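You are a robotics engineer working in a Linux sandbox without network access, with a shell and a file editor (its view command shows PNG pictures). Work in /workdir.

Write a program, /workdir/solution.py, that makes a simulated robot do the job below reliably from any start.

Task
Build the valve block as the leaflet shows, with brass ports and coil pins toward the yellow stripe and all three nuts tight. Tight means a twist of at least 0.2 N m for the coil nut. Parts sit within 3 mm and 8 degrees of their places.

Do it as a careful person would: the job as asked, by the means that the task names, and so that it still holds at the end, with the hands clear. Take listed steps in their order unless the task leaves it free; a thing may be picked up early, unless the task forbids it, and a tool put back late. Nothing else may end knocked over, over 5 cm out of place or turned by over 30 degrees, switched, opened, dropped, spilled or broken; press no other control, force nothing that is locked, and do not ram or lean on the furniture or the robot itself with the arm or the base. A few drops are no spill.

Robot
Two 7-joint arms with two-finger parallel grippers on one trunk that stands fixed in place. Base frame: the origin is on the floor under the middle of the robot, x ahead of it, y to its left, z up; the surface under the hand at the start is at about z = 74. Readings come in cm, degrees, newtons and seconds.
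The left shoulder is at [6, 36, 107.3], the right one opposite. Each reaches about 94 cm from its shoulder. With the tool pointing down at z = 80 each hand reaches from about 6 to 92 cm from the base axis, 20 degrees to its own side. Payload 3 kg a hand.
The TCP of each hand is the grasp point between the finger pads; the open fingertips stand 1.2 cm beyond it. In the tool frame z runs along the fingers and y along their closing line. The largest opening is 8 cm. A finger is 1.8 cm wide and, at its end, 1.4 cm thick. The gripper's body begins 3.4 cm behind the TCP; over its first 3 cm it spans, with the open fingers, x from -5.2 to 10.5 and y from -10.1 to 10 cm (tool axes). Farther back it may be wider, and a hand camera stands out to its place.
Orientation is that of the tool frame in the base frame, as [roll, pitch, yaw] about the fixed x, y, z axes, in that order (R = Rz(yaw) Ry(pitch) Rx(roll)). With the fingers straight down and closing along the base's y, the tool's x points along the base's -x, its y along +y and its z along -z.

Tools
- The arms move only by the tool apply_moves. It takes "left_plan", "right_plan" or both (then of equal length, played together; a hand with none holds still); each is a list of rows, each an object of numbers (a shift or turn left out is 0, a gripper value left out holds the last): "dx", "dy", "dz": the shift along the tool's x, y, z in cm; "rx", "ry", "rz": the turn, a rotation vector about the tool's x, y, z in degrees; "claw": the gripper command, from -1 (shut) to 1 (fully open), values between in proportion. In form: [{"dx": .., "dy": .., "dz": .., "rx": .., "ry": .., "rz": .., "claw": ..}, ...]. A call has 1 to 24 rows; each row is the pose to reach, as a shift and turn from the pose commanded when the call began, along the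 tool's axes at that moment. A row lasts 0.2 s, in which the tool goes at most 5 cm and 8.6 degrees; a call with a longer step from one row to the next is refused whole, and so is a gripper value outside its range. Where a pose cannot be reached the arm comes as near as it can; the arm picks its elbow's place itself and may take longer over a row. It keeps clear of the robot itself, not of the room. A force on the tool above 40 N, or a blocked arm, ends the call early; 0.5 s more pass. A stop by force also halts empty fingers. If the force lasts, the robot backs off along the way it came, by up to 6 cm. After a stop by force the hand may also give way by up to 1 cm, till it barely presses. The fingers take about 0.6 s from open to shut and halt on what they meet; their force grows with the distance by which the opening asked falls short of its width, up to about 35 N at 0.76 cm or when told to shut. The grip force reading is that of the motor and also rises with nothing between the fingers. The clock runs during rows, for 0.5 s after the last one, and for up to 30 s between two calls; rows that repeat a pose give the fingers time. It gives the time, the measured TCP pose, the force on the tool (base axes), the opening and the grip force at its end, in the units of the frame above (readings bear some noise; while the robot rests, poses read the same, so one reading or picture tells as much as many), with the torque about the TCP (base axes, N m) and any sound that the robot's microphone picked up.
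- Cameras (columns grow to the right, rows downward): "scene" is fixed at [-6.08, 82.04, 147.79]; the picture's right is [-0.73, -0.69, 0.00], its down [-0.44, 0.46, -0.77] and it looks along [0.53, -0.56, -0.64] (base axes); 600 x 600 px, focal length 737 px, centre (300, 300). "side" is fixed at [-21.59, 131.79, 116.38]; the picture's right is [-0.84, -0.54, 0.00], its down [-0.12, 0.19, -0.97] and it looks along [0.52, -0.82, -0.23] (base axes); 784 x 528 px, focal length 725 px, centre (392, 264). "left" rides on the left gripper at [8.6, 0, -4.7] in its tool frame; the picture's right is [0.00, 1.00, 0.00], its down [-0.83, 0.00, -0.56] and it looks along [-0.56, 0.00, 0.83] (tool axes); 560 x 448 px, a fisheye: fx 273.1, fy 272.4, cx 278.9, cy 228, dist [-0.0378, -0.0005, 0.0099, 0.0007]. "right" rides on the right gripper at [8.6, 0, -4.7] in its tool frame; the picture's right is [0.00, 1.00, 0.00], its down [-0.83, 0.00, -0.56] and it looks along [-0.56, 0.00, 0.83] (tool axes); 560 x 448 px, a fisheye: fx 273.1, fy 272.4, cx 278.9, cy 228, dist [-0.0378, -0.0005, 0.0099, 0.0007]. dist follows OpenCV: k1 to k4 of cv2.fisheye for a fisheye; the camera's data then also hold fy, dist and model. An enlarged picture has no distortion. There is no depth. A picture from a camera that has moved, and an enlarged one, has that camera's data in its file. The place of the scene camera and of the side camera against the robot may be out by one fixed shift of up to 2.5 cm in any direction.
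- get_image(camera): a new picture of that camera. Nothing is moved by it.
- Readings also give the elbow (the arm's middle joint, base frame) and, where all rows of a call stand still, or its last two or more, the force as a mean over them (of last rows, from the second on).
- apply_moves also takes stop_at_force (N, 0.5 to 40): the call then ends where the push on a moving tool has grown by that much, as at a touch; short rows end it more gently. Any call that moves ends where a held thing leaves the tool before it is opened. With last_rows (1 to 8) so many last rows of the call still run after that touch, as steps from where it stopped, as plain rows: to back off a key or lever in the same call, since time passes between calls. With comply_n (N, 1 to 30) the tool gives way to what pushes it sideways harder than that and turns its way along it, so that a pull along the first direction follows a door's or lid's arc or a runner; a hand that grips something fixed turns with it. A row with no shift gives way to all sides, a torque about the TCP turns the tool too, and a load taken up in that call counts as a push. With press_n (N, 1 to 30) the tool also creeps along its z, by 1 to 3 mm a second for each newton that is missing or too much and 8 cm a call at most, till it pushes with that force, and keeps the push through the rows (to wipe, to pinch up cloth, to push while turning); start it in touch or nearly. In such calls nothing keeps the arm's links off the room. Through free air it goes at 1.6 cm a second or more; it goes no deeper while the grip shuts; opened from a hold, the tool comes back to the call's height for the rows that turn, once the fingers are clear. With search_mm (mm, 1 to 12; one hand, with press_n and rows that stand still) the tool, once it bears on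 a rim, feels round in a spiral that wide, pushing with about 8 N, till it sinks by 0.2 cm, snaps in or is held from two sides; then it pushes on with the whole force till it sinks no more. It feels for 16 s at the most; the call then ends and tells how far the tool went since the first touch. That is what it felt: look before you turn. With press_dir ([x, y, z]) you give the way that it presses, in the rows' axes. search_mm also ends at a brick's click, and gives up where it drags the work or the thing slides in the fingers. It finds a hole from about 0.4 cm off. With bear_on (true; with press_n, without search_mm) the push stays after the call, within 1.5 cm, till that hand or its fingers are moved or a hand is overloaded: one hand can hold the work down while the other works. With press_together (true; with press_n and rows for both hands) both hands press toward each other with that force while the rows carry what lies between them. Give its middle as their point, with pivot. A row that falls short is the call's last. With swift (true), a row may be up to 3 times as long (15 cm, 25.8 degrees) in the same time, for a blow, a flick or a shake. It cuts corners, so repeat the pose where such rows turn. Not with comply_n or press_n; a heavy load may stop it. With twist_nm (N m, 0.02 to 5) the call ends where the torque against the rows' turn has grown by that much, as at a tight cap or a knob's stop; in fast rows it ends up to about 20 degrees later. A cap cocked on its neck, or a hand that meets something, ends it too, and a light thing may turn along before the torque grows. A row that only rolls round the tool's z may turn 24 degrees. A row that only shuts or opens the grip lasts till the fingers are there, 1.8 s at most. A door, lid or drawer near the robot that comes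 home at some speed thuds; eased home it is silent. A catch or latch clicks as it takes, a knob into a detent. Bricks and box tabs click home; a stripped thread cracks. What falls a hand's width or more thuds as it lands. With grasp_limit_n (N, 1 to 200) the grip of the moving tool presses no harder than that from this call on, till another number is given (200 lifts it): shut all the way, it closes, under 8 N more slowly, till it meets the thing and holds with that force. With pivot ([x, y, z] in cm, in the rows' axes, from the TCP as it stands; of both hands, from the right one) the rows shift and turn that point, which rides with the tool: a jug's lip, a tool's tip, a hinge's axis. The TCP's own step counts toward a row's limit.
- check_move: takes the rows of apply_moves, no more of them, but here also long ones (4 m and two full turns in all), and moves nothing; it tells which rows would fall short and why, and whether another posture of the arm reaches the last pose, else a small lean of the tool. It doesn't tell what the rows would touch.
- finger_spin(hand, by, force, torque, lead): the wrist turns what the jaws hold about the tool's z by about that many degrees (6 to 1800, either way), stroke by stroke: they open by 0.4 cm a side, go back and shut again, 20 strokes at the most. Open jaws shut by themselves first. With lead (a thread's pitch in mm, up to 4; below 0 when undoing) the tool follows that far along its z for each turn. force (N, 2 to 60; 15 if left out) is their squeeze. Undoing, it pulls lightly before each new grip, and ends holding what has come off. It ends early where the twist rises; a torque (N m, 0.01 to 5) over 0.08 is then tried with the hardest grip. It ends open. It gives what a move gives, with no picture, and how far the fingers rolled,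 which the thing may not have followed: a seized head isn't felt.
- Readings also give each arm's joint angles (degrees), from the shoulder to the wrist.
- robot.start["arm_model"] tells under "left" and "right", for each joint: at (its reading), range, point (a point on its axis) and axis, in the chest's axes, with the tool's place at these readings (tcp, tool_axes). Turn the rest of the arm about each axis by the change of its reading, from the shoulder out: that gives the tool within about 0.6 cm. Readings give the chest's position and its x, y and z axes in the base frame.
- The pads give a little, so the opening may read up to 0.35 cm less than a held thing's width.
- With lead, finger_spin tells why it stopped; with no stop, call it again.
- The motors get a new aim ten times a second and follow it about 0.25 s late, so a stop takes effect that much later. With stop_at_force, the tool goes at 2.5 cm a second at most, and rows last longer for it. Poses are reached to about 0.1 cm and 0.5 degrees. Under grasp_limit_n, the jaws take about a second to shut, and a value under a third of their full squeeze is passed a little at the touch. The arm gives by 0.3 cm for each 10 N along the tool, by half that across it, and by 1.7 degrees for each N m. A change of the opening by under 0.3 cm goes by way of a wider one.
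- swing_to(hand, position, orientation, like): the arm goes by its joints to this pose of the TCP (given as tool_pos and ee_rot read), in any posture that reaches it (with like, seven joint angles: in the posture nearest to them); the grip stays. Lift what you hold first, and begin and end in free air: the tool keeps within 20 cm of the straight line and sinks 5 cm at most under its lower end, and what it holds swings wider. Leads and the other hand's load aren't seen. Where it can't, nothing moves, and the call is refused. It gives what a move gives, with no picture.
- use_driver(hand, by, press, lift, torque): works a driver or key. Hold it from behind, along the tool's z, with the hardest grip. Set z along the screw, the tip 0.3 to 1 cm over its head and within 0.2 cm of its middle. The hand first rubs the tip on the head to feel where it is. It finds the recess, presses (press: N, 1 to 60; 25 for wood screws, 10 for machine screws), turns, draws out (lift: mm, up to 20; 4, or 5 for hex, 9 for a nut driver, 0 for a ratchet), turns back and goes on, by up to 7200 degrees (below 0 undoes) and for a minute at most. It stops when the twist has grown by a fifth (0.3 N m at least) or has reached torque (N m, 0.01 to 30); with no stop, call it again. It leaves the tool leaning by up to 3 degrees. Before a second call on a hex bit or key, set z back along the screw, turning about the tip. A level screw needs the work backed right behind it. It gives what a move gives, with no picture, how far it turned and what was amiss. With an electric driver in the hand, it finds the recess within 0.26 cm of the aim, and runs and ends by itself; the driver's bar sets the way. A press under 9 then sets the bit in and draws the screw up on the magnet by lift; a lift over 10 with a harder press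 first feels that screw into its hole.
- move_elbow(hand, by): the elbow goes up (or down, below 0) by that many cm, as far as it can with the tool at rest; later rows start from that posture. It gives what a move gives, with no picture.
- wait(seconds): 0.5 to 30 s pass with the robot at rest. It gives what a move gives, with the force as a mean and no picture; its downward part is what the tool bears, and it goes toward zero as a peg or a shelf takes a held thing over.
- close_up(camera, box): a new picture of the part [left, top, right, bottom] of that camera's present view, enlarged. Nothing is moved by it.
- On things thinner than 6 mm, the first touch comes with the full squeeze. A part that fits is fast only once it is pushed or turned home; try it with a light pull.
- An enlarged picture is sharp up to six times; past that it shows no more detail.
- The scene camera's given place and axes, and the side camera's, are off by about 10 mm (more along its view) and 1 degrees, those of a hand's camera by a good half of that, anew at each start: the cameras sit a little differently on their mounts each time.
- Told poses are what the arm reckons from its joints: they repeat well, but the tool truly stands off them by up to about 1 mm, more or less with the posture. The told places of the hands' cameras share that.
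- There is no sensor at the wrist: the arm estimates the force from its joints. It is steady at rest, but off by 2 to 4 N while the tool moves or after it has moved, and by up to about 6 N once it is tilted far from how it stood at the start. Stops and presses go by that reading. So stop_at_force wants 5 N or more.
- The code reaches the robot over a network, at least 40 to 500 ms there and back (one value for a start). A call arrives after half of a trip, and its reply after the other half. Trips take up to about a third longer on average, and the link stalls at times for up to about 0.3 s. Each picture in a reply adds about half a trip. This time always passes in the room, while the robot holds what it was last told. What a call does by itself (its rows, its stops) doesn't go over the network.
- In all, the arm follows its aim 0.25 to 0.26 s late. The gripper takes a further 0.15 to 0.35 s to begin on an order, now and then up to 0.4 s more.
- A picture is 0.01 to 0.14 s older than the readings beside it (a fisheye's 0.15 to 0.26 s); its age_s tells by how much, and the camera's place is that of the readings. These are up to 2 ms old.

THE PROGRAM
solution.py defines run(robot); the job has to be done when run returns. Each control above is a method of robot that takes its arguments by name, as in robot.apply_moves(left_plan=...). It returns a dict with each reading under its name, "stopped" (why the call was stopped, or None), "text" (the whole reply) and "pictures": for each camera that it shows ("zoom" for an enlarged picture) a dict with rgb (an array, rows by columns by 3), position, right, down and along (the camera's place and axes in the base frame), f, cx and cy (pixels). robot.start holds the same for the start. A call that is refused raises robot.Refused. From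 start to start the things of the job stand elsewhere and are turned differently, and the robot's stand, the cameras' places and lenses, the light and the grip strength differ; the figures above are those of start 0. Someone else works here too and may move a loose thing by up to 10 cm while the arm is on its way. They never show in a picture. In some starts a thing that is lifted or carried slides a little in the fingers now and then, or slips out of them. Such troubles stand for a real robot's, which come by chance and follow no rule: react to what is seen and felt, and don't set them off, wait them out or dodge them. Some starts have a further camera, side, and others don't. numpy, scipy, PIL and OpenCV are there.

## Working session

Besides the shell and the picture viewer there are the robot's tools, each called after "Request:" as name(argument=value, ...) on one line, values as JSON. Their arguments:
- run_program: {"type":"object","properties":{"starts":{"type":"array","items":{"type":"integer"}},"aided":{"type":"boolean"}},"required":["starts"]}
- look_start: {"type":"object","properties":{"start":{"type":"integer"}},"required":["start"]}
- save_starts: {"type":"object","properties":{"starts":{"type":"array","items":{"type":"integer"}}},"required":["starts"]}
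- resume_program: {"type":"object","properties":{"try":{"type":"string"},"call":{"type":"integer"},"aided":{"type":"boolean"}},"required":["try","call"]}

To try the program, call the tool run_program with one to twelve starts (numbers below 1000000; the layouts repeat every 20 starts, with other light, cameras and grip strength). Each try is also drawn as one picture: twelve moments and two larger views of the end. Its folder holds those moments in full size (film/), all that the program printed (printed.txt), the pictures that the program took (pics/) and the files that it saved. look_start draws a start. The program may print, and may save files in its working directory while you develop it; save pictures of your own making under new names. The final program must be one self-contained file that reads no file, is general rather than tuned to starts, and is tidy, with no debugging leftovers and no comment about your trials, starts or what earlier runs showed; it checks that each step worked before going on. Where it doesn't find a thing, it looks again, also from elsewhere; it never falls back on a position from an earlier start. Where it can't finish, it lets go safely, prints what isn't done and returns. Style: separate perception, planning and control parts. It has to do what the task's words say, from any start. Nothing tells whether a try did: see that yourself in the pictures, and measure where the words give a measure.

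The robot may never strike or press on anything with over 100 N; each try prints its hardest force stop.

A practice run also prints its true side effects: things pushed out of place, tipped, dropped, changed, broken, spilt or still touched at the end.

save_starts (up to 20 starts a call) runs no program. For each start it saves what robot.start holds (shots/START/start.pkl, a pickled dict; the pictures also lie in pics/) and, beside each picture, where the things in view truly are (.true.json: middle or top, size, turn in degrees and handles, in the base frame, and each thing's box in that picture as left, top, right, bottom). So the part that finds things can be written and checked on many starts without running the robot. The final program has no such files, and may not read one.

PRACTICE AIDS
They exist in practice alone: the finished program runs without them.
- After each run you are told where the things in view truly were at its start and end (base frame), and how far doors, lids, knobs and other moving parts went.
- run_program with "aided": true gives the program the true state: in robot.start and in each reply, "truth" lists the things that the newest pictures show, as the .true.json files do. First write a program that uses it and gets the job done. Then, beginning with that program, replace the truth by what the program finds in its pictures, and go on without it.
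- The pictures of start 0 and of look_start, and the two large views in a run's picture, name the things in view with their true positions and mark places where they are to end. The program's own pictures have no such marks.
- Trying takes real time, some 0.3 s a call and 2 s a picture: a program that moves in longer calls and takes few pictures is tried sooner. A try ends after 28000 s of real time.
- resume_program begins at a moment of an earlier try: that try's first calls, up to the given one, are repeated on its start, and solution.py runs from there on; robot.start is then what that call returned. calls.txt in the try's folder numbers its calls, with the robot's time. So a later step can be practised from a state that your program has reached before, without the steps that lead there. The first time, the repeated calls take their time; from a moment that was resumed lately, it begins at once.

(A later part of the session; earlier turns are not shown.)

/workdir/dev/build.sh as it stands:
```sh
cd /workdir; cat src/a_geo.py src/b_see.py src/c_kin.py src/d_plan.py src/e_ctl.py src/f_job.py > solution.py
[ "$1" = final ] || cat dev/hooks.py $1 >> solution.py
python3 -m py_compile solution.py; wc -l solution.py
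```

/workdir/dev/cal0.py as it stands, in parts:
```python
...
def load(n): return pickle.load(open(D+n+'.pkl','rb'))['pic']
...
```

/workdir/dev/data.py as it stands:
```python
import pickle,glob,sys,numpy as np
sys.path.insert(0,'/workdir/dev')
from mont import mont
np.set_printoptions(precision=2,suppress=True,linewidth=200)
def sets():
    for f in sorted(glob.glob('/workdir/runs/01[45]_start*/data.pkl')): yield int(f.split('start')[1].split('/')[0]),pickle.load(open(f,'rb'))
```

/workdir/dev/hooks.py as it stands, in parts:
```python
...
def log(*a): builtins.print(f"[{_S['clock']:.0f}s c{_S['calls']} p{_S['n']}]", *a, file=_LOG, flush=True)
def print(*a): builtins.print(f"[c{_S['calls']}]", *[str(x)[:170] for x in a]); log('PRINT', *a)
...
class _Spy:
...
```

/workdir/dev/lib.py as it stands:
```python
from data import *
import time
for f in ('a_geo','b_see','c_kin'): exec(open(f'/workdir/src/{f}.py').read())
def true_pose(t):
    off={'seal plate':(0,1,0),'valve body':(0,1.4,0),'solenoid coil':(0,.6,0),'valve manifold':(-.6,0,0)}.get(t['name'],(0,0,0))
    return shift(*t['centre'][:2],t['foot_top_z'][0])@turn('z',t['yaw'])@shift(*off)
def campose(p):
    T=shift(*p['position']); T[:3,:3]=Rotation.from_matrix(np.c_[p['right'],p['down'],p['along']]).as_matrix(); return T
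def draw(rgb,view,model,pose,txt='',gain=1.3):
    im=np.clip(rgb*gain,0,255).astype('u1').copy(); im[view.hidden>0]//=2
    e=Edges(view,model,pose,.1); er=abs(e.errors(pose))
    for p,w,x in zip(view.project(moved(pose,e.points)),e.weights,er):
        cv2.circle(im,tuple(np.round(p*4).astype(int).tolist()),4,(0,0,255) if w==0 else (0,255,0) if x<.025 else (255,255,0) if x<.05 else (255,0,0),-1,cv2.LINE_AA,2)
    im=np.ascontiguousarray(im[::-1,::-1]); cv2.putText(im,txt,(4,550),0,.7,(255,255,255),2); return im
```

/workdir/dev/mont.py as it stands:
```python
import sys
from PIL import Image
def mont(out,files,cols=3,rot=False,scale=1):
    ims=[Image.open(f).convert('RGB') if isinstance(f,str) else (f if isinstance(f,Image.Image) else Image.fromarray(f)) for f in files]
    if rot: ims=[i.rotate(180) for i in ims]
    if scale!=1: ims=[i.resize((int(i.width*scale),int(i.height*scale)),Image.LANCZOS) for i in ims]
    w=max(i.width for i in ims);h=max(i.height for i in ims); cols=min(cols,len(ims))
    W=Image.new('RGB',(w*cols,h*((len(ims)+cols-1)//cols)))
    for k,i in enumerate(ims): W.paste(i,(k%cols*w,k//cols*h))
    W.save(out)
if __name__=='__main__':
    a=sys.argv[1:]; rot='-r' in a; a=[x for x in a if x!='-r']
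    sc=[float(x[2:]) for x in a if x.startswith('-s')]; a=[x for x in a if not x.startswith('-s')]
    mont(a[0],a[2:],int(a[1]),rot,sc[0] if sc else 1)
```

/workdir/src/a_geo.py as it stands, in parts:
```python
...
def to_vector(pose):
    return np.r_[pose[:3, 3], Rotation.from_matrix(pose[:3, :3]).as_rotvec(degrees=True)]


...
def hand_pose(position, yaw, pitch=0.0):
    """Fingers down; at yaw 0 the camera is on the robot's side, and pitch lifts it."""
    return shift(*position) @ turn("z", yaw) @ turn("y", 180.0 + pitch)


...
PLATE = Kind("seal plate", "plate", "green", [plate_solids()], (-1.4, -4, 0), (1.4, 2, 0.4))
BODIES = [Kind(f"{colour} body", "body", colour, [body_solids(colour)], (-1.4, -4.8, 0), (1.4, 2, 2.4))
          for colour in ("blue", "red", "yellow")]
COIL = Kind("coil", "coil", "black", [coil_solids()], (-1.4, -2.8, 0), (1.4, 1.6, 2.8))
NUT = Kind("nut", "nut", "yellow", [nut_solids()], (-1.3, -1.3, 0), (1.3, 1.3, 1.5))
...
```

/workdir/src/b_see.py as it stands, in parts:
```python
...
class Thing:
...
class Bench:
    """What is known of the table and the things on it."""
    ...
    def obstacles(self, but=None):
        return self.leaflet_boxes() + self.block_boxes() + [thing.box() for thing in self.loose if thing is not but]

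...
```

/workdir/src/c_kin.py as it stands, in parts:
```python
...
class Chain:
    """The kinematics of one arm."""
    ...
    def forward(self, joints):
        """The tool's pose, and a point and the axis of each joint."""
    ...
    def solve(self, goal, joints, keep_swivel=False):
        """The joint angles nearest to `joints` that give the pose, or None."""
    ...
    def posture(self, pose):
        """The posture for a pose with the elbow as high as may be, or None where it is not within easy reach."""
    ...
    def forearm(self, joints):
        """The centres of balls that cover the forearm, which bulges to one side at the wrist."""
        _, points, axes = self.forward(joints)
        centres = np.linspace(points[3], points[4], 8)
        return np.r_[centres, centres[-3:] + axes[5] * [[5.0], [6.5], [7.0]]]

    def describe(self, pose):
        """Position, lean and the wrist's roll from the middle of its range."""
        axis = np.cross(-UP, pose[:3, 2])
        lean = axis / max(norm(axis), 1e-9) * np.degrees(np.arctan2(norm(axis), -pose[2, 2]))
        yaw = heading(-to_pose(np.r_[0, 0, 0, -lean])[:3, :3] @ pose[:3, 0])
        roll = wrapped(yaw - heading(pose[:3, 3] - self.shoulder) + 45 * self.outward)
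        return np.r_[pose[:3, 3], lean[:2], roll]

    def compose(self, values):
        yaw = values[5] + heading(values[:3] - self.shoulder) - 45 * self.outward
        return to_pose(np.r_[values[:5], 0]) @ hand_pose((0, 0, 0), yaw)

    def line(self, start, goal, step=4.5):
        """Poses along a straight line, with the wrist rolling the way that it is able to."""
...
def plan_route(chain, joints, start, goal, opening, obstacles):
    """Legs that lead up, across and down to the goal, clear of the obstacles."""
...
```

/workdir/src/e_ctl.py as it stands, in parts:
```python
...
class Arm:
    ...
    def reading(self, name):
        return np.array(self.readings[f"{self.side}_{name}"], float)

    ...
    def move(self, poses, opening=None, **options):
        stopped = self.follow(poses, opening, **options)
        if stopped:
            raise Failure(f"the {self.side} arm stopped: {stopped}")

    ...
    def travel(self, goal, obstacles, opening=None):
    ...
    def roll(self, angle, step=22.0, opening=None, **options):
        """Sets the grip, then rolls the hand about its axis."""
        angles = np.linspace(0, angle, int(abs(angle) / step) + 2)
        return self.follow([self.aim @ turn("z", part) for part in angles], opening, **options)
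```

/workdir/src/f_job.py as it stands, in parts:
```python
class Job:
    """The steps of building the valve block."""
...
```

View /tmp/m.png

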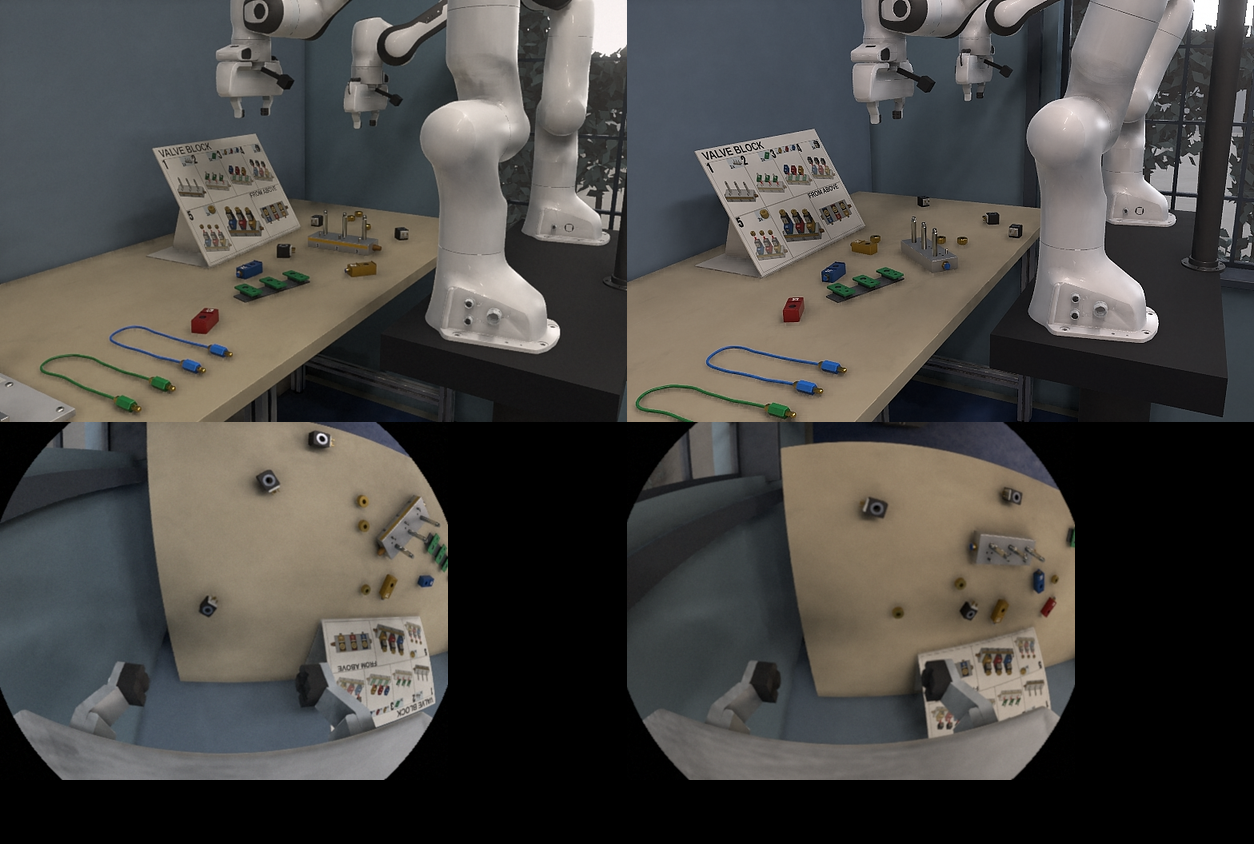

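```bash
cd /workdir; cat > dev/x1.py <<'E'

def run(robot):
    robot=_Spy(robot); job=Job(robot); arm=job.arms[0]; rec=[]
    def note(tag):
        rec.append((tag,arm.aim,arm.pose,arm.joints,arm.reading('elbow')))
        log(tag,arm.joints,arm.reading('elbow'),to_vector(inv(arm.aim)@arm.pose))
    for pos in ((38,23,100),(55,10,108)):
        arm.travel(arm.chain.compose(np.r_[pos,0,0,85]),[]); note('start')
        for k in range(2):
            for a in (42.5,)*4+(-42.5,)*4: arm.roll(a); note('roll %d'%a)
        for k in range(2):
            for a in (170,-170): arm.roll(a); note('roll %d'%a)
        arm.roll(170,8); note('slow roll 170')
        r=robot.move_elbow(hand='left',by=20); arm.readings.update(r); note('elbow up'); log(r['text'][:300])
        arm.roll(60); note('roll 60')
        arm.move([arm.aim]*10); note('still')
        r=robot.move_elbow(hand='left',by=20); arm.readings.update(r); note('elbow up'); log(r['text'][:300])
        arm.roll(-140); note('roll -140')
        arm.roll(-140); note('roll -140')
        try:
            r=robot.move_elbow(hand='left',by=20); arm.readings.update(r); note('elbow up'); log(r['text'][:300])
            r=robot.move_elbow(hand='left',by=20); arm.readings.update(r); note('elbow up'); log(r['text'][:300])
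        except Exception as e: log(repr(e))
    pickle.dump(rec,open('rec.pkl','wb'))
E
sh dev/build.sh dev/x1.py
```

```text
1735 solution.py
```

Request:
run_program(starts=[21], aided=true)

```text
start 21: the program ran to its end; ended at 127 s after 62 calls; force stops 0; side effects: none; picture: runs/017_start21/film.png
truly, at the start (base frame, cm): valve manifold middle [42.2, 18.6, 78.5], turned -39.0 degrees; seal plate middle [48.3, 45.2, 75.6], turned -111.0 degrees; valve body middle [55.5, 37.2, 75.2], turned -174.0 degrees; solenoid coil middle [38.2, -15.1, 75.4], turned 124.0 degrees; seal plate middle [46.0, 39.4, 75.6], turned -111.0 degrees; valve body middle [51.8, 55.2, 75.2], turned 27.0 degrees; solenoid coil middle [28.3, -5.5, 75.4], turned 178.0 degrees; seal plate middle [43.8, 33.6, 75.6], turned -111.0 degrees; valve body middle [58.7, 19.6, 75.2], turned 82.0 degrees; solenoid coil middle [63.9, -26.1, 75.4], turned -126.0 degrees; coil nut middle [59.7, 12.0, 74.7], turned 73.0 degrees; coil nut middle [44.0, 6.4, 74.7], turned -151.0 degrees; coil nut middle [38.7, 5.1, 74.7], turned 12.0 degrees; leaflet middle [78.7, 22.4, 87.3], turned -90.0 degrees; seal rest middle [46.0, 39.4, 74.7], turned -111.0 degrees
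truly, at the end (base frame, cm): valve manifold middle [42.2, 18.6, 78.5], turned -39.0 degrees; seal plate middle [48.3, 45.2, 75.6], turned -111.0 degrees; valve body middle [55.5, 37.2, 75.2], turned -174.0 degrees; solenoid coil middle [38.2, -15.1, 75.4], turned 124.0 degrees; seal plate middle [46.0, 39.4, 75.6], turned -111.0 degrees; valve body middle [51.8, 55.2, 75.2], turned 27.0 degrees; solenoid coil middle [28.3, -5.5, 75.4], turned 178.0 degrees; seal plate middle [43.8, 33.6, 75.6], turned -111.0 degrees; valve body middle [58.7, 19.6, 75.2], turned 82.0 degrees; solenoid coil middle [63.9, -26.1, 75.4], turned -126.0 degrees; coil nut middle [59.7, 12.0, 74.7], turned 73.0 degrees; coil nut middle [44.0, 6.4, 74.7], turned -151.0 degrees; coil nut middle [38.7, 5.1, 74.7], turned 12.0 degrees; leaflet middle [78.7, 22.4, 87.3], turned -90.0 degrees
```

```bash
cd /workdir; cat runs/017*/log.txt | cut -c1-330 | tr -s ' '
```

```text
[2s c1 p0] start [ 15.5 -31.1 6.9 160.2 4.6 50.8 36.4] [ -3.2 37.49 138.62] [-0.01 0.02 0.04 0. 0. 0. ]
[4s c2 p0] roll left 42.50 -> None at [38.02 22.98 99.99] 155.2 F [ 1.6 -0.5 -0.3] T 0.0 w 8.0 g 0.1
[4s c2 p0] roll 42 [ 23.2 -30.9 -1.2 160.2 -0.8 50.7 -2.1] [ -2.3 39.8 138.73] [-0.03 -0.01 0.01 -0. 0. 0.2 ]
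[6s c3 p0] roll left 42.50 -> None at [37.99 22.94 99.98] 112.3 F [0.6 0.6 0.6] T -0.03 w 8.0 g 0.1
[6s c3 p0] roll 42 [ 31. -31.3 -9.2 160.2 -6.2 50.9 -40.7] [ -1.39 42. 138.51] [-0.05 -0.03 0.02 -0. 0.1 0.6 ]
[7s c4 p0] roll left 42.50 -> None at [37.97 22.92 99.94] 69.9 F [ 0.4 -1.4 -0.6] T -0.1 w 8.0 g 0.1
[7s c4 p0] roll 42 [ 39.7 -32.4 -18.4 160.1 -12.7 51.6 -78. ] [ -0.31 44.6 138.18] [-0.09 -0. 0.06 -0. 0.2 0.5 ]
[9s c5 p0] roll left 42.50 -> None at [37.95 22.96 99.96] 27.2 F [-0.3 0.3 -0.8] T 0.02 w 8.0 g 0.1
[9s c5 p0] roll 42 [ 47.4 -34.2 -26.5 159.9 -18.5 52.8 -116.3] [ 0.79 47.08 137.58] [-0.06 0.01 0.04 -0. 0.2 0.7 ]
[11s c6 p0] roll left -42.50 -> None at [ 38.02 23.02 100. ] 70.6 F [ 0.9 -0.5 0.4] T 0.01 w 8.0 g 0.0
[11s c6 p0] roll -42 [ 38.8 -32.3 -17.5 160. -12. 51.6 -78.1] [ -0.41 44.3 138.2 ] [ 0.03 0.01 0. 0. 0.1 -0.2 ]
[12s c7 p0] roll left -42.50 -> None at [38.01 22.94 99.99] 113.1 F [1.3 0.3 0.9] T -0.06 w 8.0 g 0.1
[12s c7 p0] roll -42 [ 30.6 -31.3 -8.8 160.2 -5.9 51. -40.2] [ -1.5 41.9 138.51] [-0.06 -0.01 0.01 0. 0.1 -0.2 ]
[14s c8 p0] roll left -42.50 -> None at [ 38.03 22.97 100. ] 155.9 F [0.7 0. 1. ] T -0.04 w 8.0 g 0.1
[14s c8 p0] roll -42 [ 23.5 -31. -1.4 160.2 -1. 50.8 -1.2] [ -2.3 39.79 138.6 ] [-0.04 -0.01 0. -0. 0. -0.5 ]
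[16s c9 p0] roll left -42.50 -> None at [ 38.04 23.02 100.03] -161.8 F [ 0.5 -0.2 1.7] T -0.14 w 8.0 g 0.0
[16s c9 p0] roll -42 [ 15.3 -31.1 7.1 160.2 4.8 50.9 36.6] [ -3.3 37.49 138.6 ] [-0.04 0.01 -0.03 0. 0.1 -0.3 ]
[18s c10 p0] roll left 42.50 -> None at [38.03 23. 99.99] 155.0 F [ 1.4 -0.1 1.2] T -0.02 w 8.0 g 0.0
[18s c10 p0] roll 42 [ 23.2 -30.9 -1.1 160.2 -0.7 50.7 -2.4] [ -2.28 39.71 138.71] [-0.03 0.01 0.01 -0. 0.1 0.4 ]
[19s c11 p0] roll left 42.50 -> None at [ 38.01 22.98 100. ] 112.4 F [1.4 0.3 1.9] T 0.04 w 8.0 g 0.0
[19s c11 p0] roll 42 [ 30.8 -31.3 -9.1 160.2 -6.2 50.9 -40.7] [ -1.4 41.9 138.5] [-0.02 0. 0. -0. 0.1 0.5 ]
[21s c12 p0] roll left 42.50 -> None at [ 38. 23.01 100.02] 70.3 F [-0.6 -0.9 0.1] T 0.02 w 8.0 g 0.0
[21s c12 p0] roll 42 [ 39.6 -32.5 -18.2 160.1 -12.6 51.7 -77.8] [ -0.3 44.61 138.2 ] [ 0.01 -0. -0.02 -0.1 0.2 0.1 ]
[23s c13 p0] roll left 42.50 -> None at [37.96 22.99 99.92] 27.2 F [ 1. -1.2 -0.6] T -0.06 w 8.0 g 0.0
[23s c13 p0] roll 42 [ 47.4 -34.2 -26.4 159.9 -18.5 52.7 -116.3] [ 0.81 46.99 137.59] [-0.04 -0.01 0.08 -0. 0.2 0.7 ]
[24s c14 p0] roll left -42.50 -> None at [37.99 23.04 99.98] 70.7 F [ 0.5 -0.2 -0.2] T -0.09 w 8.0 g 0.0
[24s c14 p0] roll -42 [ 38.7 -32.3 -17.4 160.1 -12. 51.6 -78. ] [ -0.41 44.3 138.2 ] [ 0.03 -0.02 0.02 0. 0.2 -0.3 ]
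[26s c15 p0] roll left -42.50 -> None at [ 38.01 23.04 100.03] 113.6 F [0.4 0.4 1.1] T -0.08 w 8.0 g 0.1
[26s c15 p0] roll -42 [ 30.3 -31.3 -8.6 160.2 -5.9 51. -39.8] [ -1.5 41.79 138.5 ] [ 0.03 0.02 -0.03 0. 0.1 -0.7 ]
[28s c16 p0] roll left -42.50 -> None at [37.96 23.03 99.99] 155.9 F [-0.1 -0.4 -0.9] T 0.02 w 8.0 g 0.0
[28s c16 p0] roll -42 [ 23.5 -31. -1.5 160.3 -1.1 50.8 -1.1] [ -2.41 39.9 138.61] [ 0.05 0.01 0.01 0. 0.1 -0.5 ]
[29s c17 p0] roll left -42.50 -> None at [38.01 23.03 99.96] -161.6 F [ 2.2 -0.7 0.8] T -0.03 w 8.0 g 0.1
[29s c17 p0] roll -42 [ 15.3 -31.1 7.1 160.2 4.7 50.9 36.8] [ -3.3 37.52 138.58] [-0.02 0.03 0.04 -0.1 0.1 -0.5 ]
[32s c18 p0] roll left 170 -> None at [37.99 22.96 99.96] 27.5 F [-0.4 0.8 2. ] T -0.1 w 8.0 g 0.1
[32s c18 p0] roll 170 [ 47.5 -34.1 -26.5 159.8 -18.5 52.8 -116. ] [ 0.89 47.01 137.6 ] [-0.03 0.03 0.04 -0. 0.2 0.4 ]
[35s c19 p0] roll left -170 -> None at [37.97 23.01 99.95] -161.7 F [ 0.6 -0.1 0.2] T -0.03 w 8.0 g 0.1
[35s c19 p0] roll -170 [ 15.6 -31.2 6.8 160.3 4.7 50.8 36.8] [ -3.29 37.6 138.61] [ 0.03 0.02 0.05 0.1 0.1 -0.4 ]
[38s c20 p0] roll left 170 -> None at [37.99 23.03 99.96] 27.2 F [0.2 0.4 0.8] T 0.07 w 8.0 g 0.0
[38s c20 p0] roll 170 [ 47.8 -34.2 -26.9 159.8 -18.8 53. -116.1] [ 0.89 47.21 137.61] [ 0.01 -0.03 0.04 0.1 0.1 0.7 ]
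[40s c21 p0] roll left -170 -> None at [ 38.05 23.02 100.02] -161.7 F [1.4 0.1 0.1] T -0.01 w 8.0 g 0.1
[40s c21 p0] roll -170 [ 14.4 -31.2 7.9 160.2 5.5 50.8 36.1] [ -3.4 37.19 138.6 ] [-0.05 0. -0.02 0.1 0.1 -0.4 ]
[48s c23 p0] roll left 170 8 -> None at [38.01 23.01 99.99] 27.8 F [1.3 2.2 0.5] T -0.07 w 8.0 g 0.2
[48s c23 p0] slow roll 170 [ 47.4 -34.1 -26.5 159.8 -18.4 52.8 -115.9] [ 0.79 47. 137.59] [ 0.01 -0. 0.01 -0. 0.1 0.1 ]
[49s c24 p0] elbow up [ 39.1 -32.4 -17.9 160.1 -12.2 51.6 -120.6] [ -0.4 44.41 138.2 ] [ 0. 0. 0.02 -0. 0.1 0.1 ]
[49s c24 p0] clock: 49.0
left_tool_pos: [38.0, 23.0, 99.98]
left_ee_rot: [180.0, -0.1, 27.8]
left_ft_force: [-0.1, 0.4, 1.0]
left_wrist_torque: [0.04, -0.09, -0.09]
left_width: 8.0
left_finger_force: 0.1
left_joint angles: [39.1, -32.4, -17.9, 160.1, -12.2, 51.6, -120.6]
left_elbow: [-0.4, 44.41, 138.2]
left han
[51s c25 p0] roll left 60 -> None at [37.97 22.98 99.97] -32.5 F [ 0.8 -0.1 0.2] T 0.03 w 8.0 g 0.1
[51s c25 p0] roll 60 [ 50.5 -35.2 -29.8 159.8 -20.9 53.2 -174.2] [ 1.29 48.21 137.22] [-0.01 0.03 0.03 -0. 0.3 0.4 ]
[54s c26 p0] still [ 50.4 -35.1 -29.7 159.8 -20.8 53.2 -173.8] [ 1.28 48.1 137.29] [-0.02 0.01 0.04 0. 0.3 -0.2 ]
[56s c27 p0] elbow up [ 44.6 -33.5 -23.7 160. -16.2 52.1 -177.3] [ 0.42 46.2 137.8 ] [-0. 0. 0.04 0. 0.2 -0.2 ]
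[56s c27 p0] clock: 55.6
left_tool_pos: [38.0, 23.0, 99.96]
left_ee_rot: [-180.0, -0.2, -31.9]
left_ft_force: [-0.2, 1.1, 0.9]
left_wrist_torque: [-0.02, -0.09, 0.05]
left_width: 8.0
left_finger_force: 0.1
left_joint angles: [44.6, -33.5, -23.7, 160.0, -16.2, 52.1, -177.3]
left_elbow: [0.42, 46.2, 137.8]
left ha
[58s c28 p0] roll left -140 -> None at [37.98 22.99 99.98] 108.3 F [1.3 0.2 0.2] T -0.02 w 8.0 g 0.0
[58s c28 p0] roll -140 [ 18.7 -31. 3.5 160.3 2.6 50.8 -51.6] [ -2.91 38.49 138.61] [-0. -0.02 0.02 0.2 -0.1 -0.4 ]
[61s c29 p0] roll left -140 -> None at [ 38.01 23.01 100.01] -111.6 F [ 1.6 0.5 -0.3] T 0.0 w 8.0 g 0.0
[61s c29 p0] roll -140 [ -8.3 -35.6 31.7 159.4 21.9 54. 73.5] [ -5.9 29.9 137.11] [-0.01 -0.01 -0.01 -0. -0.2 -0.5 ]
[63s c30 p0] elbow up [ 15.3 -31.1 7.2 160.2 4.6 50.9 86.5] [ -3.29 37.5 138.61] [-0. -0.03 0.01 0. -0.2 0. ]
[63s c30 p0] clock: 62.8
left_tool_pos: [38.03, 22.99, 99.99]
left_ee_rot: [180.0, 0.2, -112.1]
left_ft_force: [1.3, 0.1, -1.9]
left_wrist_torque: [0.04, 0.02, 0.01]
left_width: 8.0
left_finger_force: 0.1
left_joint angles: [15.3, -31.1, 7.2, 160.2, 4.6, 50.9, 86.5]
left_elbow: [-3.29, 37.5, 138.61]
left hand ou
[64s c31 p0] elbow up [ 15.3 -31.1 7.3 160.2 4.6 50.9 86.4] [ -3.29 37.5 138.61] [ 0.02 -0.04 -0.01 -0.1 -0.2 0. ]
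[64s c31 p0] clock: 64.2
left_tool_pos: [38.03, 22.97, 100.01]
left_ee_rot: [179.9, 0.2, -112.1]
left_ft_force: [1.4, 0.0, -0.9]
left_wrist_torque: [0.08, 0.0, 0.0]
left_width: 8.0
left_finger_force: 0.1
left_joint angles: [15.3, -31.1, 7.3, 160.2, 4.6, 50.9, 86.4]
left_elbow: [-3.29, 37.5, 138.61]
left hand out
[67s c32 p0] start [ 22. 1.1 6.1 115.8 -0.1 63.4 40. ] [ 13.8 31.91 138.7 ] [ 0.01 -0.06 0.05 -0.2 0.3 0.16]
[69s c33 p0] roll left 42.50 -> None at [ 55.01 9.96 107.96] 149.2 F [1.6 0.1 0.8] T -0.01 w 8.0 g 0.0
[69s c33 p0] roll 42 [ 21.4 0.9 6.6 116.1 0.1 63. -2.9] [ 13.8 31.91 138.79] [-0.03 -0.03 0.04 0.2 0. 0.36]
[70s c34 p0] roll left 42.50 -> None at [ 55. 9.93 107.96] 106.7 F [ 0.1 -0.6 -0.7] T -0.04 w 8.0 g 0.0
[70s c34 p0] roll 42 [ 20.9 1. 7.2 115.9 0. 63.2 -45.2] [ 13.8 31.9 138.69] [-0.07 -0.02 0.04 0.2 0.1 0.36]
[72s c35 p0] roll left 42.50 -> None at [ 54.96 9.97 107.96] 64.0 F [ 0.3 -0.8 1.6] T -0.06 w 8.0 g 0.1
[72s c35 p0] roll 42 [ 20.3 0.9 7.7 116. -0.2 63.3 -87.9] [ 13.81 31.9 138.8 ] [-0.04 -0.02 0.04 0.2 0.1 0.56]
[74s c36 p0] roll left 42.50 -> None at [ 54.96 10.01 108.04] 21.6 F [ 1.9 -1.8 0.3] T 0.0 w 8.0 g 0.1
[74s c36 p0] roll 42 [ 19.8 0.7 8.1 116.3 0. 62.9 -130.5] [ 13.67 32.02 138.78] [-0.03 -0.02 -0.04 -0.2 -0. 0.46]
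[75s c37 p0] roll left -42.50 -> None at [ 55. 10.01 108.02] 64.8 F [ 1.1 -1. 0. ] T 0.0 w 8.0 g 0.0
[75s c37 p0] roll -42 [ 19.8 0.7 8.1 116.3 0. 62.8 -87.3] [ 13.67 32.02 138.78] [ 0.01 -0. -0.02 -0.2 -0.1 -0.24]
[77s c38 p0] roll left -42.50 -> None at [ 55. 10.02 108.01] 107.5 F [ 1.9 -0.8 0. ] T -0.1 w 8.0 g 0.0
[77s c38 p0] roll -42 [ 19.9 0.7 8.1 116.4 -0.1 62.7 -44.5] [ 13.67 32.02 138.78] [ 0.02 0.01 -0.01 -0.1 -0.2 -0.44]
[78s c39 p0] roll left -42.50 -> None at [ 55.01 10.02 108.01] 149.8 F [ 0.4 -0.6 -0.5] T -0.01 w 8.0 g 0.0
[78s c39 p0] roll -42 [ 19.9 0.7 8.1 116.4 -0.2 62.7 -2.1] [ 13.6 32. 138.79] [ 0. 0.02 -0.01 -0.1 -0.2 -0.24]
[80s c40 p0] roll left -42.50 -> None at [ 55.01 10.02 108.02] -167.6 F [ 0.5 -0.3 1.1] T 0.03 w 8.0 g 0.0
[80s c40 p0] roll -42 [ 19.9 0.8 8. 116.2 -0.1 63. 40.4] [ 13.71 32. 138.81] [-0.01 0.02 -0.02 -0. 0. -0.34]
[82s c41 p0] roll left 42.50 -> None at [ 55. 10. 108.05] 149.1 F [ 1.3 -0.5 0.3] T -0.02 w 8.0 g 0.1
[82s c41 p0] roll 42 [ 19.5 0.8 8.5 116.1 0. 63.1 -3. ] [ 13.71 32. 138.81] [ 0. 0. -0.05 0.1 0. 0.46]
[83s c42 p0] roll left 42.50 -> None at [ 54.99 9.98 108.06] 106.8 F [2.4 0. 0. ] T 0.06 w 8.0 g 0.0
[83s c42 p0] roll 42 [ 19. 0.9 8.9 116. -0.1 63.2 -45.2] [ 13.71 32. 138.81] [-0.02 -0.02 -0.06 0.1 0. 0.26]
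[85s c43 p0] roll left 42.50 -> None at [ 54.99 9.96 108.04] 64.3 F [0.5 0.1 0.3] T -0.05 w 8.0 g 0.1
[85s c43 p0] roll 42 [ 18.6 0.9 9.4 116. -0.2 63.2 -87.6] [ 13.79 32.01 138.81] [-0.04 0.01 -0.04 0.1 0. 0.26]
[86s c44 p0] roll left 42.50 -> None at [ 54.98 9.94 108.02] 21.7 F [ 2. -0.9 -0.3] T -0.02 w 8.0 g 0.2
[86s c44 p0] roll 42 [ 18.2 0.9 9.9 116.1 -0.3 63.1 -130. ] [ 13.68 31.99 138.8 ] [-0.04 0.05 -0.02 0.1 0.1 0.36]
[88s c45 p0] roll left -42.50 -> None at [ 54.98 9.95 108.05] 64.8 F [ 2.4 -0.3 1. ] T 0.03 w 8.0 g 0.1
[88s c45 p0] roll -42 [ 18.3 0.9 9.8 116. -0.2 63.3 -87. ] [ 13.8 31.99 138.81] [-0.05 0. -0.05 0.1 -0. -0.24]
[90s c46 p0] roll left -42.50 -> None at [ 54.98 9.96 107.99] 107.6 F [ 0.9 -0.7 1.5] T -0.14 w 8.0 g 0.1
[90s c46 p0] roll -42 [ 18.4 0.9 9.6 116.1 -0.1 63.1 -44.4] [ 13.8 31.99 138.81] [-0.03 -0.03 0.01 0.1 -0. -0.54]
[91s c47 p0] roll left -42.50 -> None at [ 54.98 9.97 108.02] 150.0 F [ 1.1 0.6 -0.5] T 0.03 w 8.0 g 0.1
[91s c47 p0] roll -42 [ 18.5 0.8 9.5 116.2 -0.1 63. -2. ] [ 13.7 31.97 138.82] [ 0. -0.04 -0.02 0.1 -0.1 -0.44]
[93s c48 p0] roll left -42.50 -> None at [ 54.99 9.97 108.01] -167.6 F [ 2.1 -0.1 0.8] T 0.02 w 8.0 g 0.0
[93s c48 p0] roll -42 [ 18.6 0.8 9.4 116.2 -0.2 62.9 40.5] [ 13.7 31.97 138.82] [ 0.02 -0.03 -0.01 0.1 -0.1 -0.34]
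[96s c49 p0] roll left 170 -> None at [ 54.98 9.97 108.02] 21.8 F [ 0.4 -0.2 0.8] T 0.08 w 8.0 g 0.0
[96s c49 p0] roll 170 [ 16.9 0.8 11.1 116.1 -0.1 63. -130.2] [ 13.7 31.97 138.82] [-0.03 0.02 -0.02 -0.1 -0.1 0.26]
[98s c50 p0] roll left -170 -> None at [ 54.98 10.02 108.03] -167.6 F [ 0.6 -0.2 0.2] T 0.0 w 8.0 g 0.1
[98s c50 p0] roll -170 [ 17.4 0.8 10.5 116.2 0. 63. 40.3] [ 13.7 31.97 138.82] [ 0.02 0.02 -0.03 0.1 0.1 -0.34]
[101s c51 p0] roll left 170 -> None at [ 54.99 10.01 108. ] 21.5 F [1. 0.9 0.6] T -0.07 w 8.0 g 0.1
[101s c51 p0] roll 170 [ 16. 0.7 12. 116.4 -0.2 62.7 -130.4] [ 13.7 31.97 138.82] [-0.01 -0.01 0. -0.1 0.2 0.56]
[104s c52 p0] roll left -170 -> None at [ 55. 10.01 108. ] -167.5 F [ 0.5 -0.2 1.8] T -0.09 w 8.0 g 0.0
[104s c52 p0] roll -170 [ 16.7 0.8 11.4 116.2 -0.5 63. 40.8] [ 13.7 31.97 138.82] [-0. 0.01 0. -0.2 -0.2 -0.44]
[111s c54 p0] roll left 170 8 -> None at [ 55.02 9.99 108.03] 21.9 F [0. 0.8 0.6] T -0.01 w 8.0 g 0.0
[111s c54 p0] slow roll 170 [ 15.3 0.8 12.7 116.2 -0.2 63. -130. ] [ 13.7 31.97 138.82] [ 0.01 0.02 -0.03 -0. 0.1 0.16]
[112s c55 p0] elbow up [ 15.3 0.8 12.7 116.2 -0.2 63. -129.8] [ 13.7 31.97 138.82] [ 0.01 0.01 -0.03 0. 0.1 -0.04]
[112s c55 p0] clock: 112.2
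left_tool_pos: [55.01, 9.99, 108.03]
left_ee_rot: [180.0, -0.1, 22.1]
left_ft_force: [0.1, 0.4, 0.9]
left_wrist_torque: [0.0, 0.04, 0.0]
left_width: 8.0
left_finger_force: 0.1
left_joint angles: [15.3, 0.8, 12.7, 116.2, -0.2, 63.0, -129.8]
left_elbow: [13.7, 31.97, 138.82]
left hand out
[114s c56 p0] roll left 60 -> None at [ 55.01 9.97 108.02] -38.3 F [ 0.2 -0.2 0.9] T -0.09 w 8.0 g 0.0
[114s c56 p0] roll 60 [ 14.8 0.8 13.2 116.2 -0.1 62.8 -190.2] [ 13.7 31.97 138.82] [ 0.03 0.02 -0.02 -0. 0.1 0.36]
[117s c57 p0] still [ 14.8 0.8 13.2 116.2 -0.1 62.8 -189.9] [ 13.7 31.97 138.82] [ 0.03 0.02 -0.02 0. 0.1 -0.04]
[118s c58 p0] elbow up [ 14.8 0.8 13.2 116.2 -0.1 62.8 -189.9] [ 13.7 31.97 138.82] [ 0.03 0.02 -0.02 0. 0.1 -0.04]
[118s c58 p0] clock: 118.5
left_tool_pos: [55.01, 9.97, 108.02]
left_ee_rot: [-180.0, -0.1, -37.9]
left_ft_force: [0.2, 0.3, 1.0]
left_wrist_torque: [0.07, -0.06, -0.13]
left_width: 8.0
left_finger_force: 0.0
left_joint angles: [14.8, 0.8, 13.2, 116.2, -0.1, 62.8, -189.9]
left_elbow: [13.7, 31.97, 138.82]
left ha
[121s c59 p0] roll left -140 -> None at [ 55.02 10. 108.04] 102.3 F [ 2.6 -0.6 1.7] T -0.04 w 8.0 g 0.0
[121s c59 p0] roll -140 [ 15.5 0.9 12.5 116.1 -0.2 63.1 -49.6] [ 13.7 31.97 138.82] [-0. 0.02 -0.04 0. 0. -0.24]
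[124s c60 p0] roll left -140 -> None at [ 55. 10.01 108.05] -117.7 F [ 1.2 -0.7 1.1] T 0.08 w 8.0 g 0.2
[124s c60 p0] roll -140 [ 16.2 0.8 11.9 116.2 -0.5 63. 90.6] [ 13.7 31.97 138.82] [-0.01 0. -0.05 -0. -0.3 -0.24]
[125s c61 p0] elbow up [ 16.2 0.8 11.9 116.2 -0.5 63. 90.1] [ 13.7 31.97 138.82] [-0.03 0.01 -0.04 0. -0.3 0.26]
[125s c61 p0] clock: 125.0
left_tool_pos: [55.01, 10.03, 108.04]
left_ee_rot: [180.0, 0.3, -118.2]
left_ft_force: [1.1, -1.6, 1.5]
left_wrist_torque: [0.34, 0.07, 0.08]
left_width: 8.0
left_finger_force: 0.0
left_joint angles: [16.2, 0.8, 11.9, 116.2, -0.5, 63.0, 90.1]
left_elbow: [13.7, 31.97, 138.82]
left hand 
[126s c62 p0] elbow up [ 16.2 0.8 11.9 116.2 -0.5 63. 90.1] [ 13.7 31.97 138.82] [-0.03 0.01 -0.05 0. -0.3 0.26]
[126s c62 p0] clock: 126.4
left_tool_pos: [55.01, 10.03, 108.05]
left_ee_rot: [180.0, 0.3, -118.2]
left_ft_force: [0.9, -1.3, 1.4]
left_wrist_torque: [0.33, 0.07, 0.09]
left_width: 8.0
left_finger_force: 0.1
left_joint angles: [16.2, 0.8, 11.9, 116.2, -0.5, 63.0, 90.1]
left_elbow: [13.7, 31.97, 138.82]
left hand 
```

```bash
cd /workdir; cat > dev/t_k.py <<'E'
from lib import *
s=pickle.load(open('/workdir/shots/1/start.pkl','rb'))
c=Chain(s,'left'); rec=pickle.load(open('/workdir/runs/017_start21/rec.pkl','rb'))
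np.set_printoptions(precision=1,suppress=True)
q=rec[0][3]
for p in c.line(rec[0][1],rec[4][1]): q=c.solve(p,q)
print(q,rec[4][3],c.forward(q)[1][3],rec[4][4])
c=Chain(s,'right'); a=hand_pose((48,-32,108),0,15); b=hand_pose((64.36,-26.47,88),-128.4+270)
for q in (c.posture(a),c.solve(a,np.array([-5,-13,10,129,1,78,4.]))):
  print(c.describe(a),c.describe(b))
  for i,p in enumerate(c.line(a,b)):
    q=c.solve(p,q)
    if i%3==0: print(i+1,q,c.forward(q)[1][3],c.forward(q)[1][4],c.forearm(q)[:,1].min())
d=pickle.load(open('/workdir/runs/016_start21/v85.pkl','rb')); print(d['side'],to_vector(d['tool']))
d=pickle.load(open('/workdir/runs/016_start21/v84.pkl','rb')); print([to_vector(x[0])[:3] for x in d['other'][-11:]])
E
cd dev; python3 t_k.py; grep 'c27[0-9] \|c28[0-9] ' ../runs/016_start21/log.txt | grep posture | cut -c1-200
```

```text
[  47.5  -34.1  -26.6  159.7  -18.3   52.9 -115.8] [  47.4  -34.2  -26.5  159.9  -18.5   52.8 -116.3] [  0.9  47.  137.6] [  0.8  47.1 137.6]
[ 48.  -32.  108.    0.   15.  -50.5] [ 64.4 -26.5  88.    0.    0.   87.3]
1 [  5.7 -11.4  -0.5 129.5   1.2  76.   -3.1] [  7.9 -35.9 139.9] [ 45.5 -32.4 129.1] -35.90194762356174
4 [  7.7  -6.3  -1.5 129.3   1.1  68.6 -26. ] [ 10.8 -35.6 139.6] [ 47.2 -31.6 125.6] -35.6040330747237
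7 [  8.8  -0.7  -1.9 128.4   1.2  61.4 -49.1] [ 13.8 -35.1 139. ] [ 49.  -30.8 122. ] -35.08181758923776
10 [  8.9   5.3  -1.3 126.7   1.2  54.6 -72.1] [ 17.  -34.5 138. ] [ 50.8 -30.  118.5] -34.47382603684601
13 [  8.   11.5   0.3 124.3   0.7  48.3 -94.6] [ 20.3 -34.  136.6] [ 52.6 -29.2 114.8] -33.96248855058717
16 [   6.1   18.1    2.9  121.1   -0.9   42.6 -116.4] [ 23.5 -33.7 134.8] [ 54.5 -28.5 111.2] -33.72570843533902
[ 48.  -32.  108.    0.   15.  -50.5] [ 64.4 -26.5  88.    0.    0.   87.3]
1 [ -4.2 -11.5   8.9 129.5   2.9  76.1  -4.6] [  7.8 -34.9 139.9] [ 45.4 -32.2 129.1] -34.86359460743862
4 [ -2.2  -6.3   8.1 129.3   2.2  68.6 -26.9] [ 10.7 -35.  139.6] [ 47.2 -31.5 125.6] -35.031239731335226
7 [ -1.1  -0.7   8.  128.4   1.3  61.4 -49.2] [ 13.8 -35.  139. ] [ 49.  -30.8 122. ] -35.019418491356234
10 [ -0.9   5.3   8.6 126.7   0.1  54.6 -71.3] [ 17.1 -34.9 138. ] [ 50.8 -30.1 118.5] -34.94731690107538
13 [ -1.5  11.7  10.  124.3  -1.9  48.3 -92.8] [ 20.4 -35.  136.6] [ 52.7 -29.5 114.8] -34.96347677493526
16 [  -3.    18.5   12.1  121.    -5.3   42.7 -113.4] [ 23.7 -35.2 134.7] [ 54.5 -29.  111.2] -35.19929500498379
right [  55.1   -9.1  108.    20.9 -163.5    2.5]
[array([  6.9, -34.9, 139.9]), array([ 12.3, -34.5, 138.6]), array([ 17.7, -34.2, 137.2]), array([ 23.1, -33.8, 135.8]), array([ 28.6, -33.5, 134.4]), array([ 34. , -33.1, 133. ]), array([ 39.4, -32.7, 131.6]), array([ 44.9, -32.4, 130.2]), array([ 33.7, -28.1, 133.1]), array([ 39.1, -26.3, 131.7]), array([ 44.5, -25.4, 130.3])]
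[627s c272 p76] change_posture right [ 33.35   2.61   0.11 112.11   8.39  78.01  30.82] -> None [ 35.7   2.5  -2.2 112.1   8.5  78.   30.8]
[635s c277 p77] change_posture right [  1.32 -20.39  20.09 138.9    6.19  55.79  17.26] -> None [  2.3 -20.3  19.2 138.9   5.8  55.8  17.3]
[646s c284 p79] change_posture left [ 18.82  -8.64   0.04 124.99   4.9   77.92  17.2 ] -> None [ 15.5  -8.6   3.2 124.8   5.3  78.2  16.8]
```

```bash
cd /workdir; cat > dev/t_k.py <<'E'
from lib import *
exec(open('/workdir/src/d_plan.py').read())
s=pickle.load(open('/workdir/shots/1/start.pkl','rb'))
np.set_printoptions(precision=1,suppress=True)
d=pickle.load(open('/workdir/runs/016_start21/v84.pkl','rb'))
K={k.name:k for k in (PLATE,*BODIES,COIL,NUT)}
b=Bench(); b.leaflet=d['leaflet']; b.manifold=d['manifold']; b.stacks=[[K[n] for n in s_] for s_ in d['stacks']]; b.loose=[Thing(K[n],p) for n,p in d['loose']]
c=Chain(s,'right'); a=hand_pose((48,-32,108),0,15); g=hand_pose((64.36,-26.47,82.2),-128.4+270)
q=c.solve(a,np.array([-5,-13,10,129,1,78,4.]))
for leg in plan_route(c,q,a,g,4.4,b.obstacles()):
    print('leg',leg.posture,len(leg.poses))
    for i,p in enumerate(leg.poses):
        q=c.solve(p,q)
        if i>14: print(i+1,p[:3,3],q,c.forward(q)[1][3])
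E
cd dev; python3 t_k.py; python3 mont.py -s1 /tmp/m.png 2 ../runs/016_start21/v87.jpg ../runs/016_start21/v93.jpg; ls ../runs/016_start21/pics | sed -n '170,180p'
```

```text
leg None 20
16 [ 62.5 -27.1  90.2] [  -3.    18.5   12.1  121.    -5.3   42.7 -113.4] [ 23.7 -35.2 134.7]
17 [ 63.5 -26.8  89.1] [  -3.5   20.8   12.9  119.7   -6.7   41.  -120.1] [ 24.8 -35.3 134. ]
18 [ 64.4 -26.5  88. ] [  -4.1   23.2   13.7  118.4   -8.4   39.4 -126.6] [ 25.9 -35.5 133.2]
19 [ 64.4 -26.5  85.1] [  -3.6   26.5   12.9  118.3   -9.7   36.2 -125.8] [ 27.4 -35.5 132. ]
20 [ 64.4 -26.5  82.2] [  -2.9   30.    12.   117.9  -10.9   33.2 -124.9] [ 28.9 -35.5 130.6]
leg [   9.3   29.3   -0.   118.    -0.    32.6 -132.3] 0
331_left.png
336_left.json
336_left.png
342_left.json
342_left.png
343_zoom.json
343_zoom.png
350_right.json
350_right.png
352_right.json
352_right.png
```

```bash
cd /workdir; python3 - <<'E'
import cv2,glob,numpy as np
fs=sorted(glob.glob('shots/*/pics/000_side.png'),key=lambda f:int(f.split('/')[1]))
ims=[]
for f in fs[:12]:
    im=cv2.imread(f)[0:330,330:730]; im=np.clip(im*1.6,0,255).astype('u1'); cv2.putText(im,f.split('/')[1],(5,25),0,.8,(0,255,255),2); ims.append(cv2.resize(im,None,fx=.8,fy=.8))
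cv2.imwrite('/tmp/m.png',np.vstack([np.hstack(ims[i:i+4]) for i in (0,4,8)]))
E
```

```text
(no output)
```

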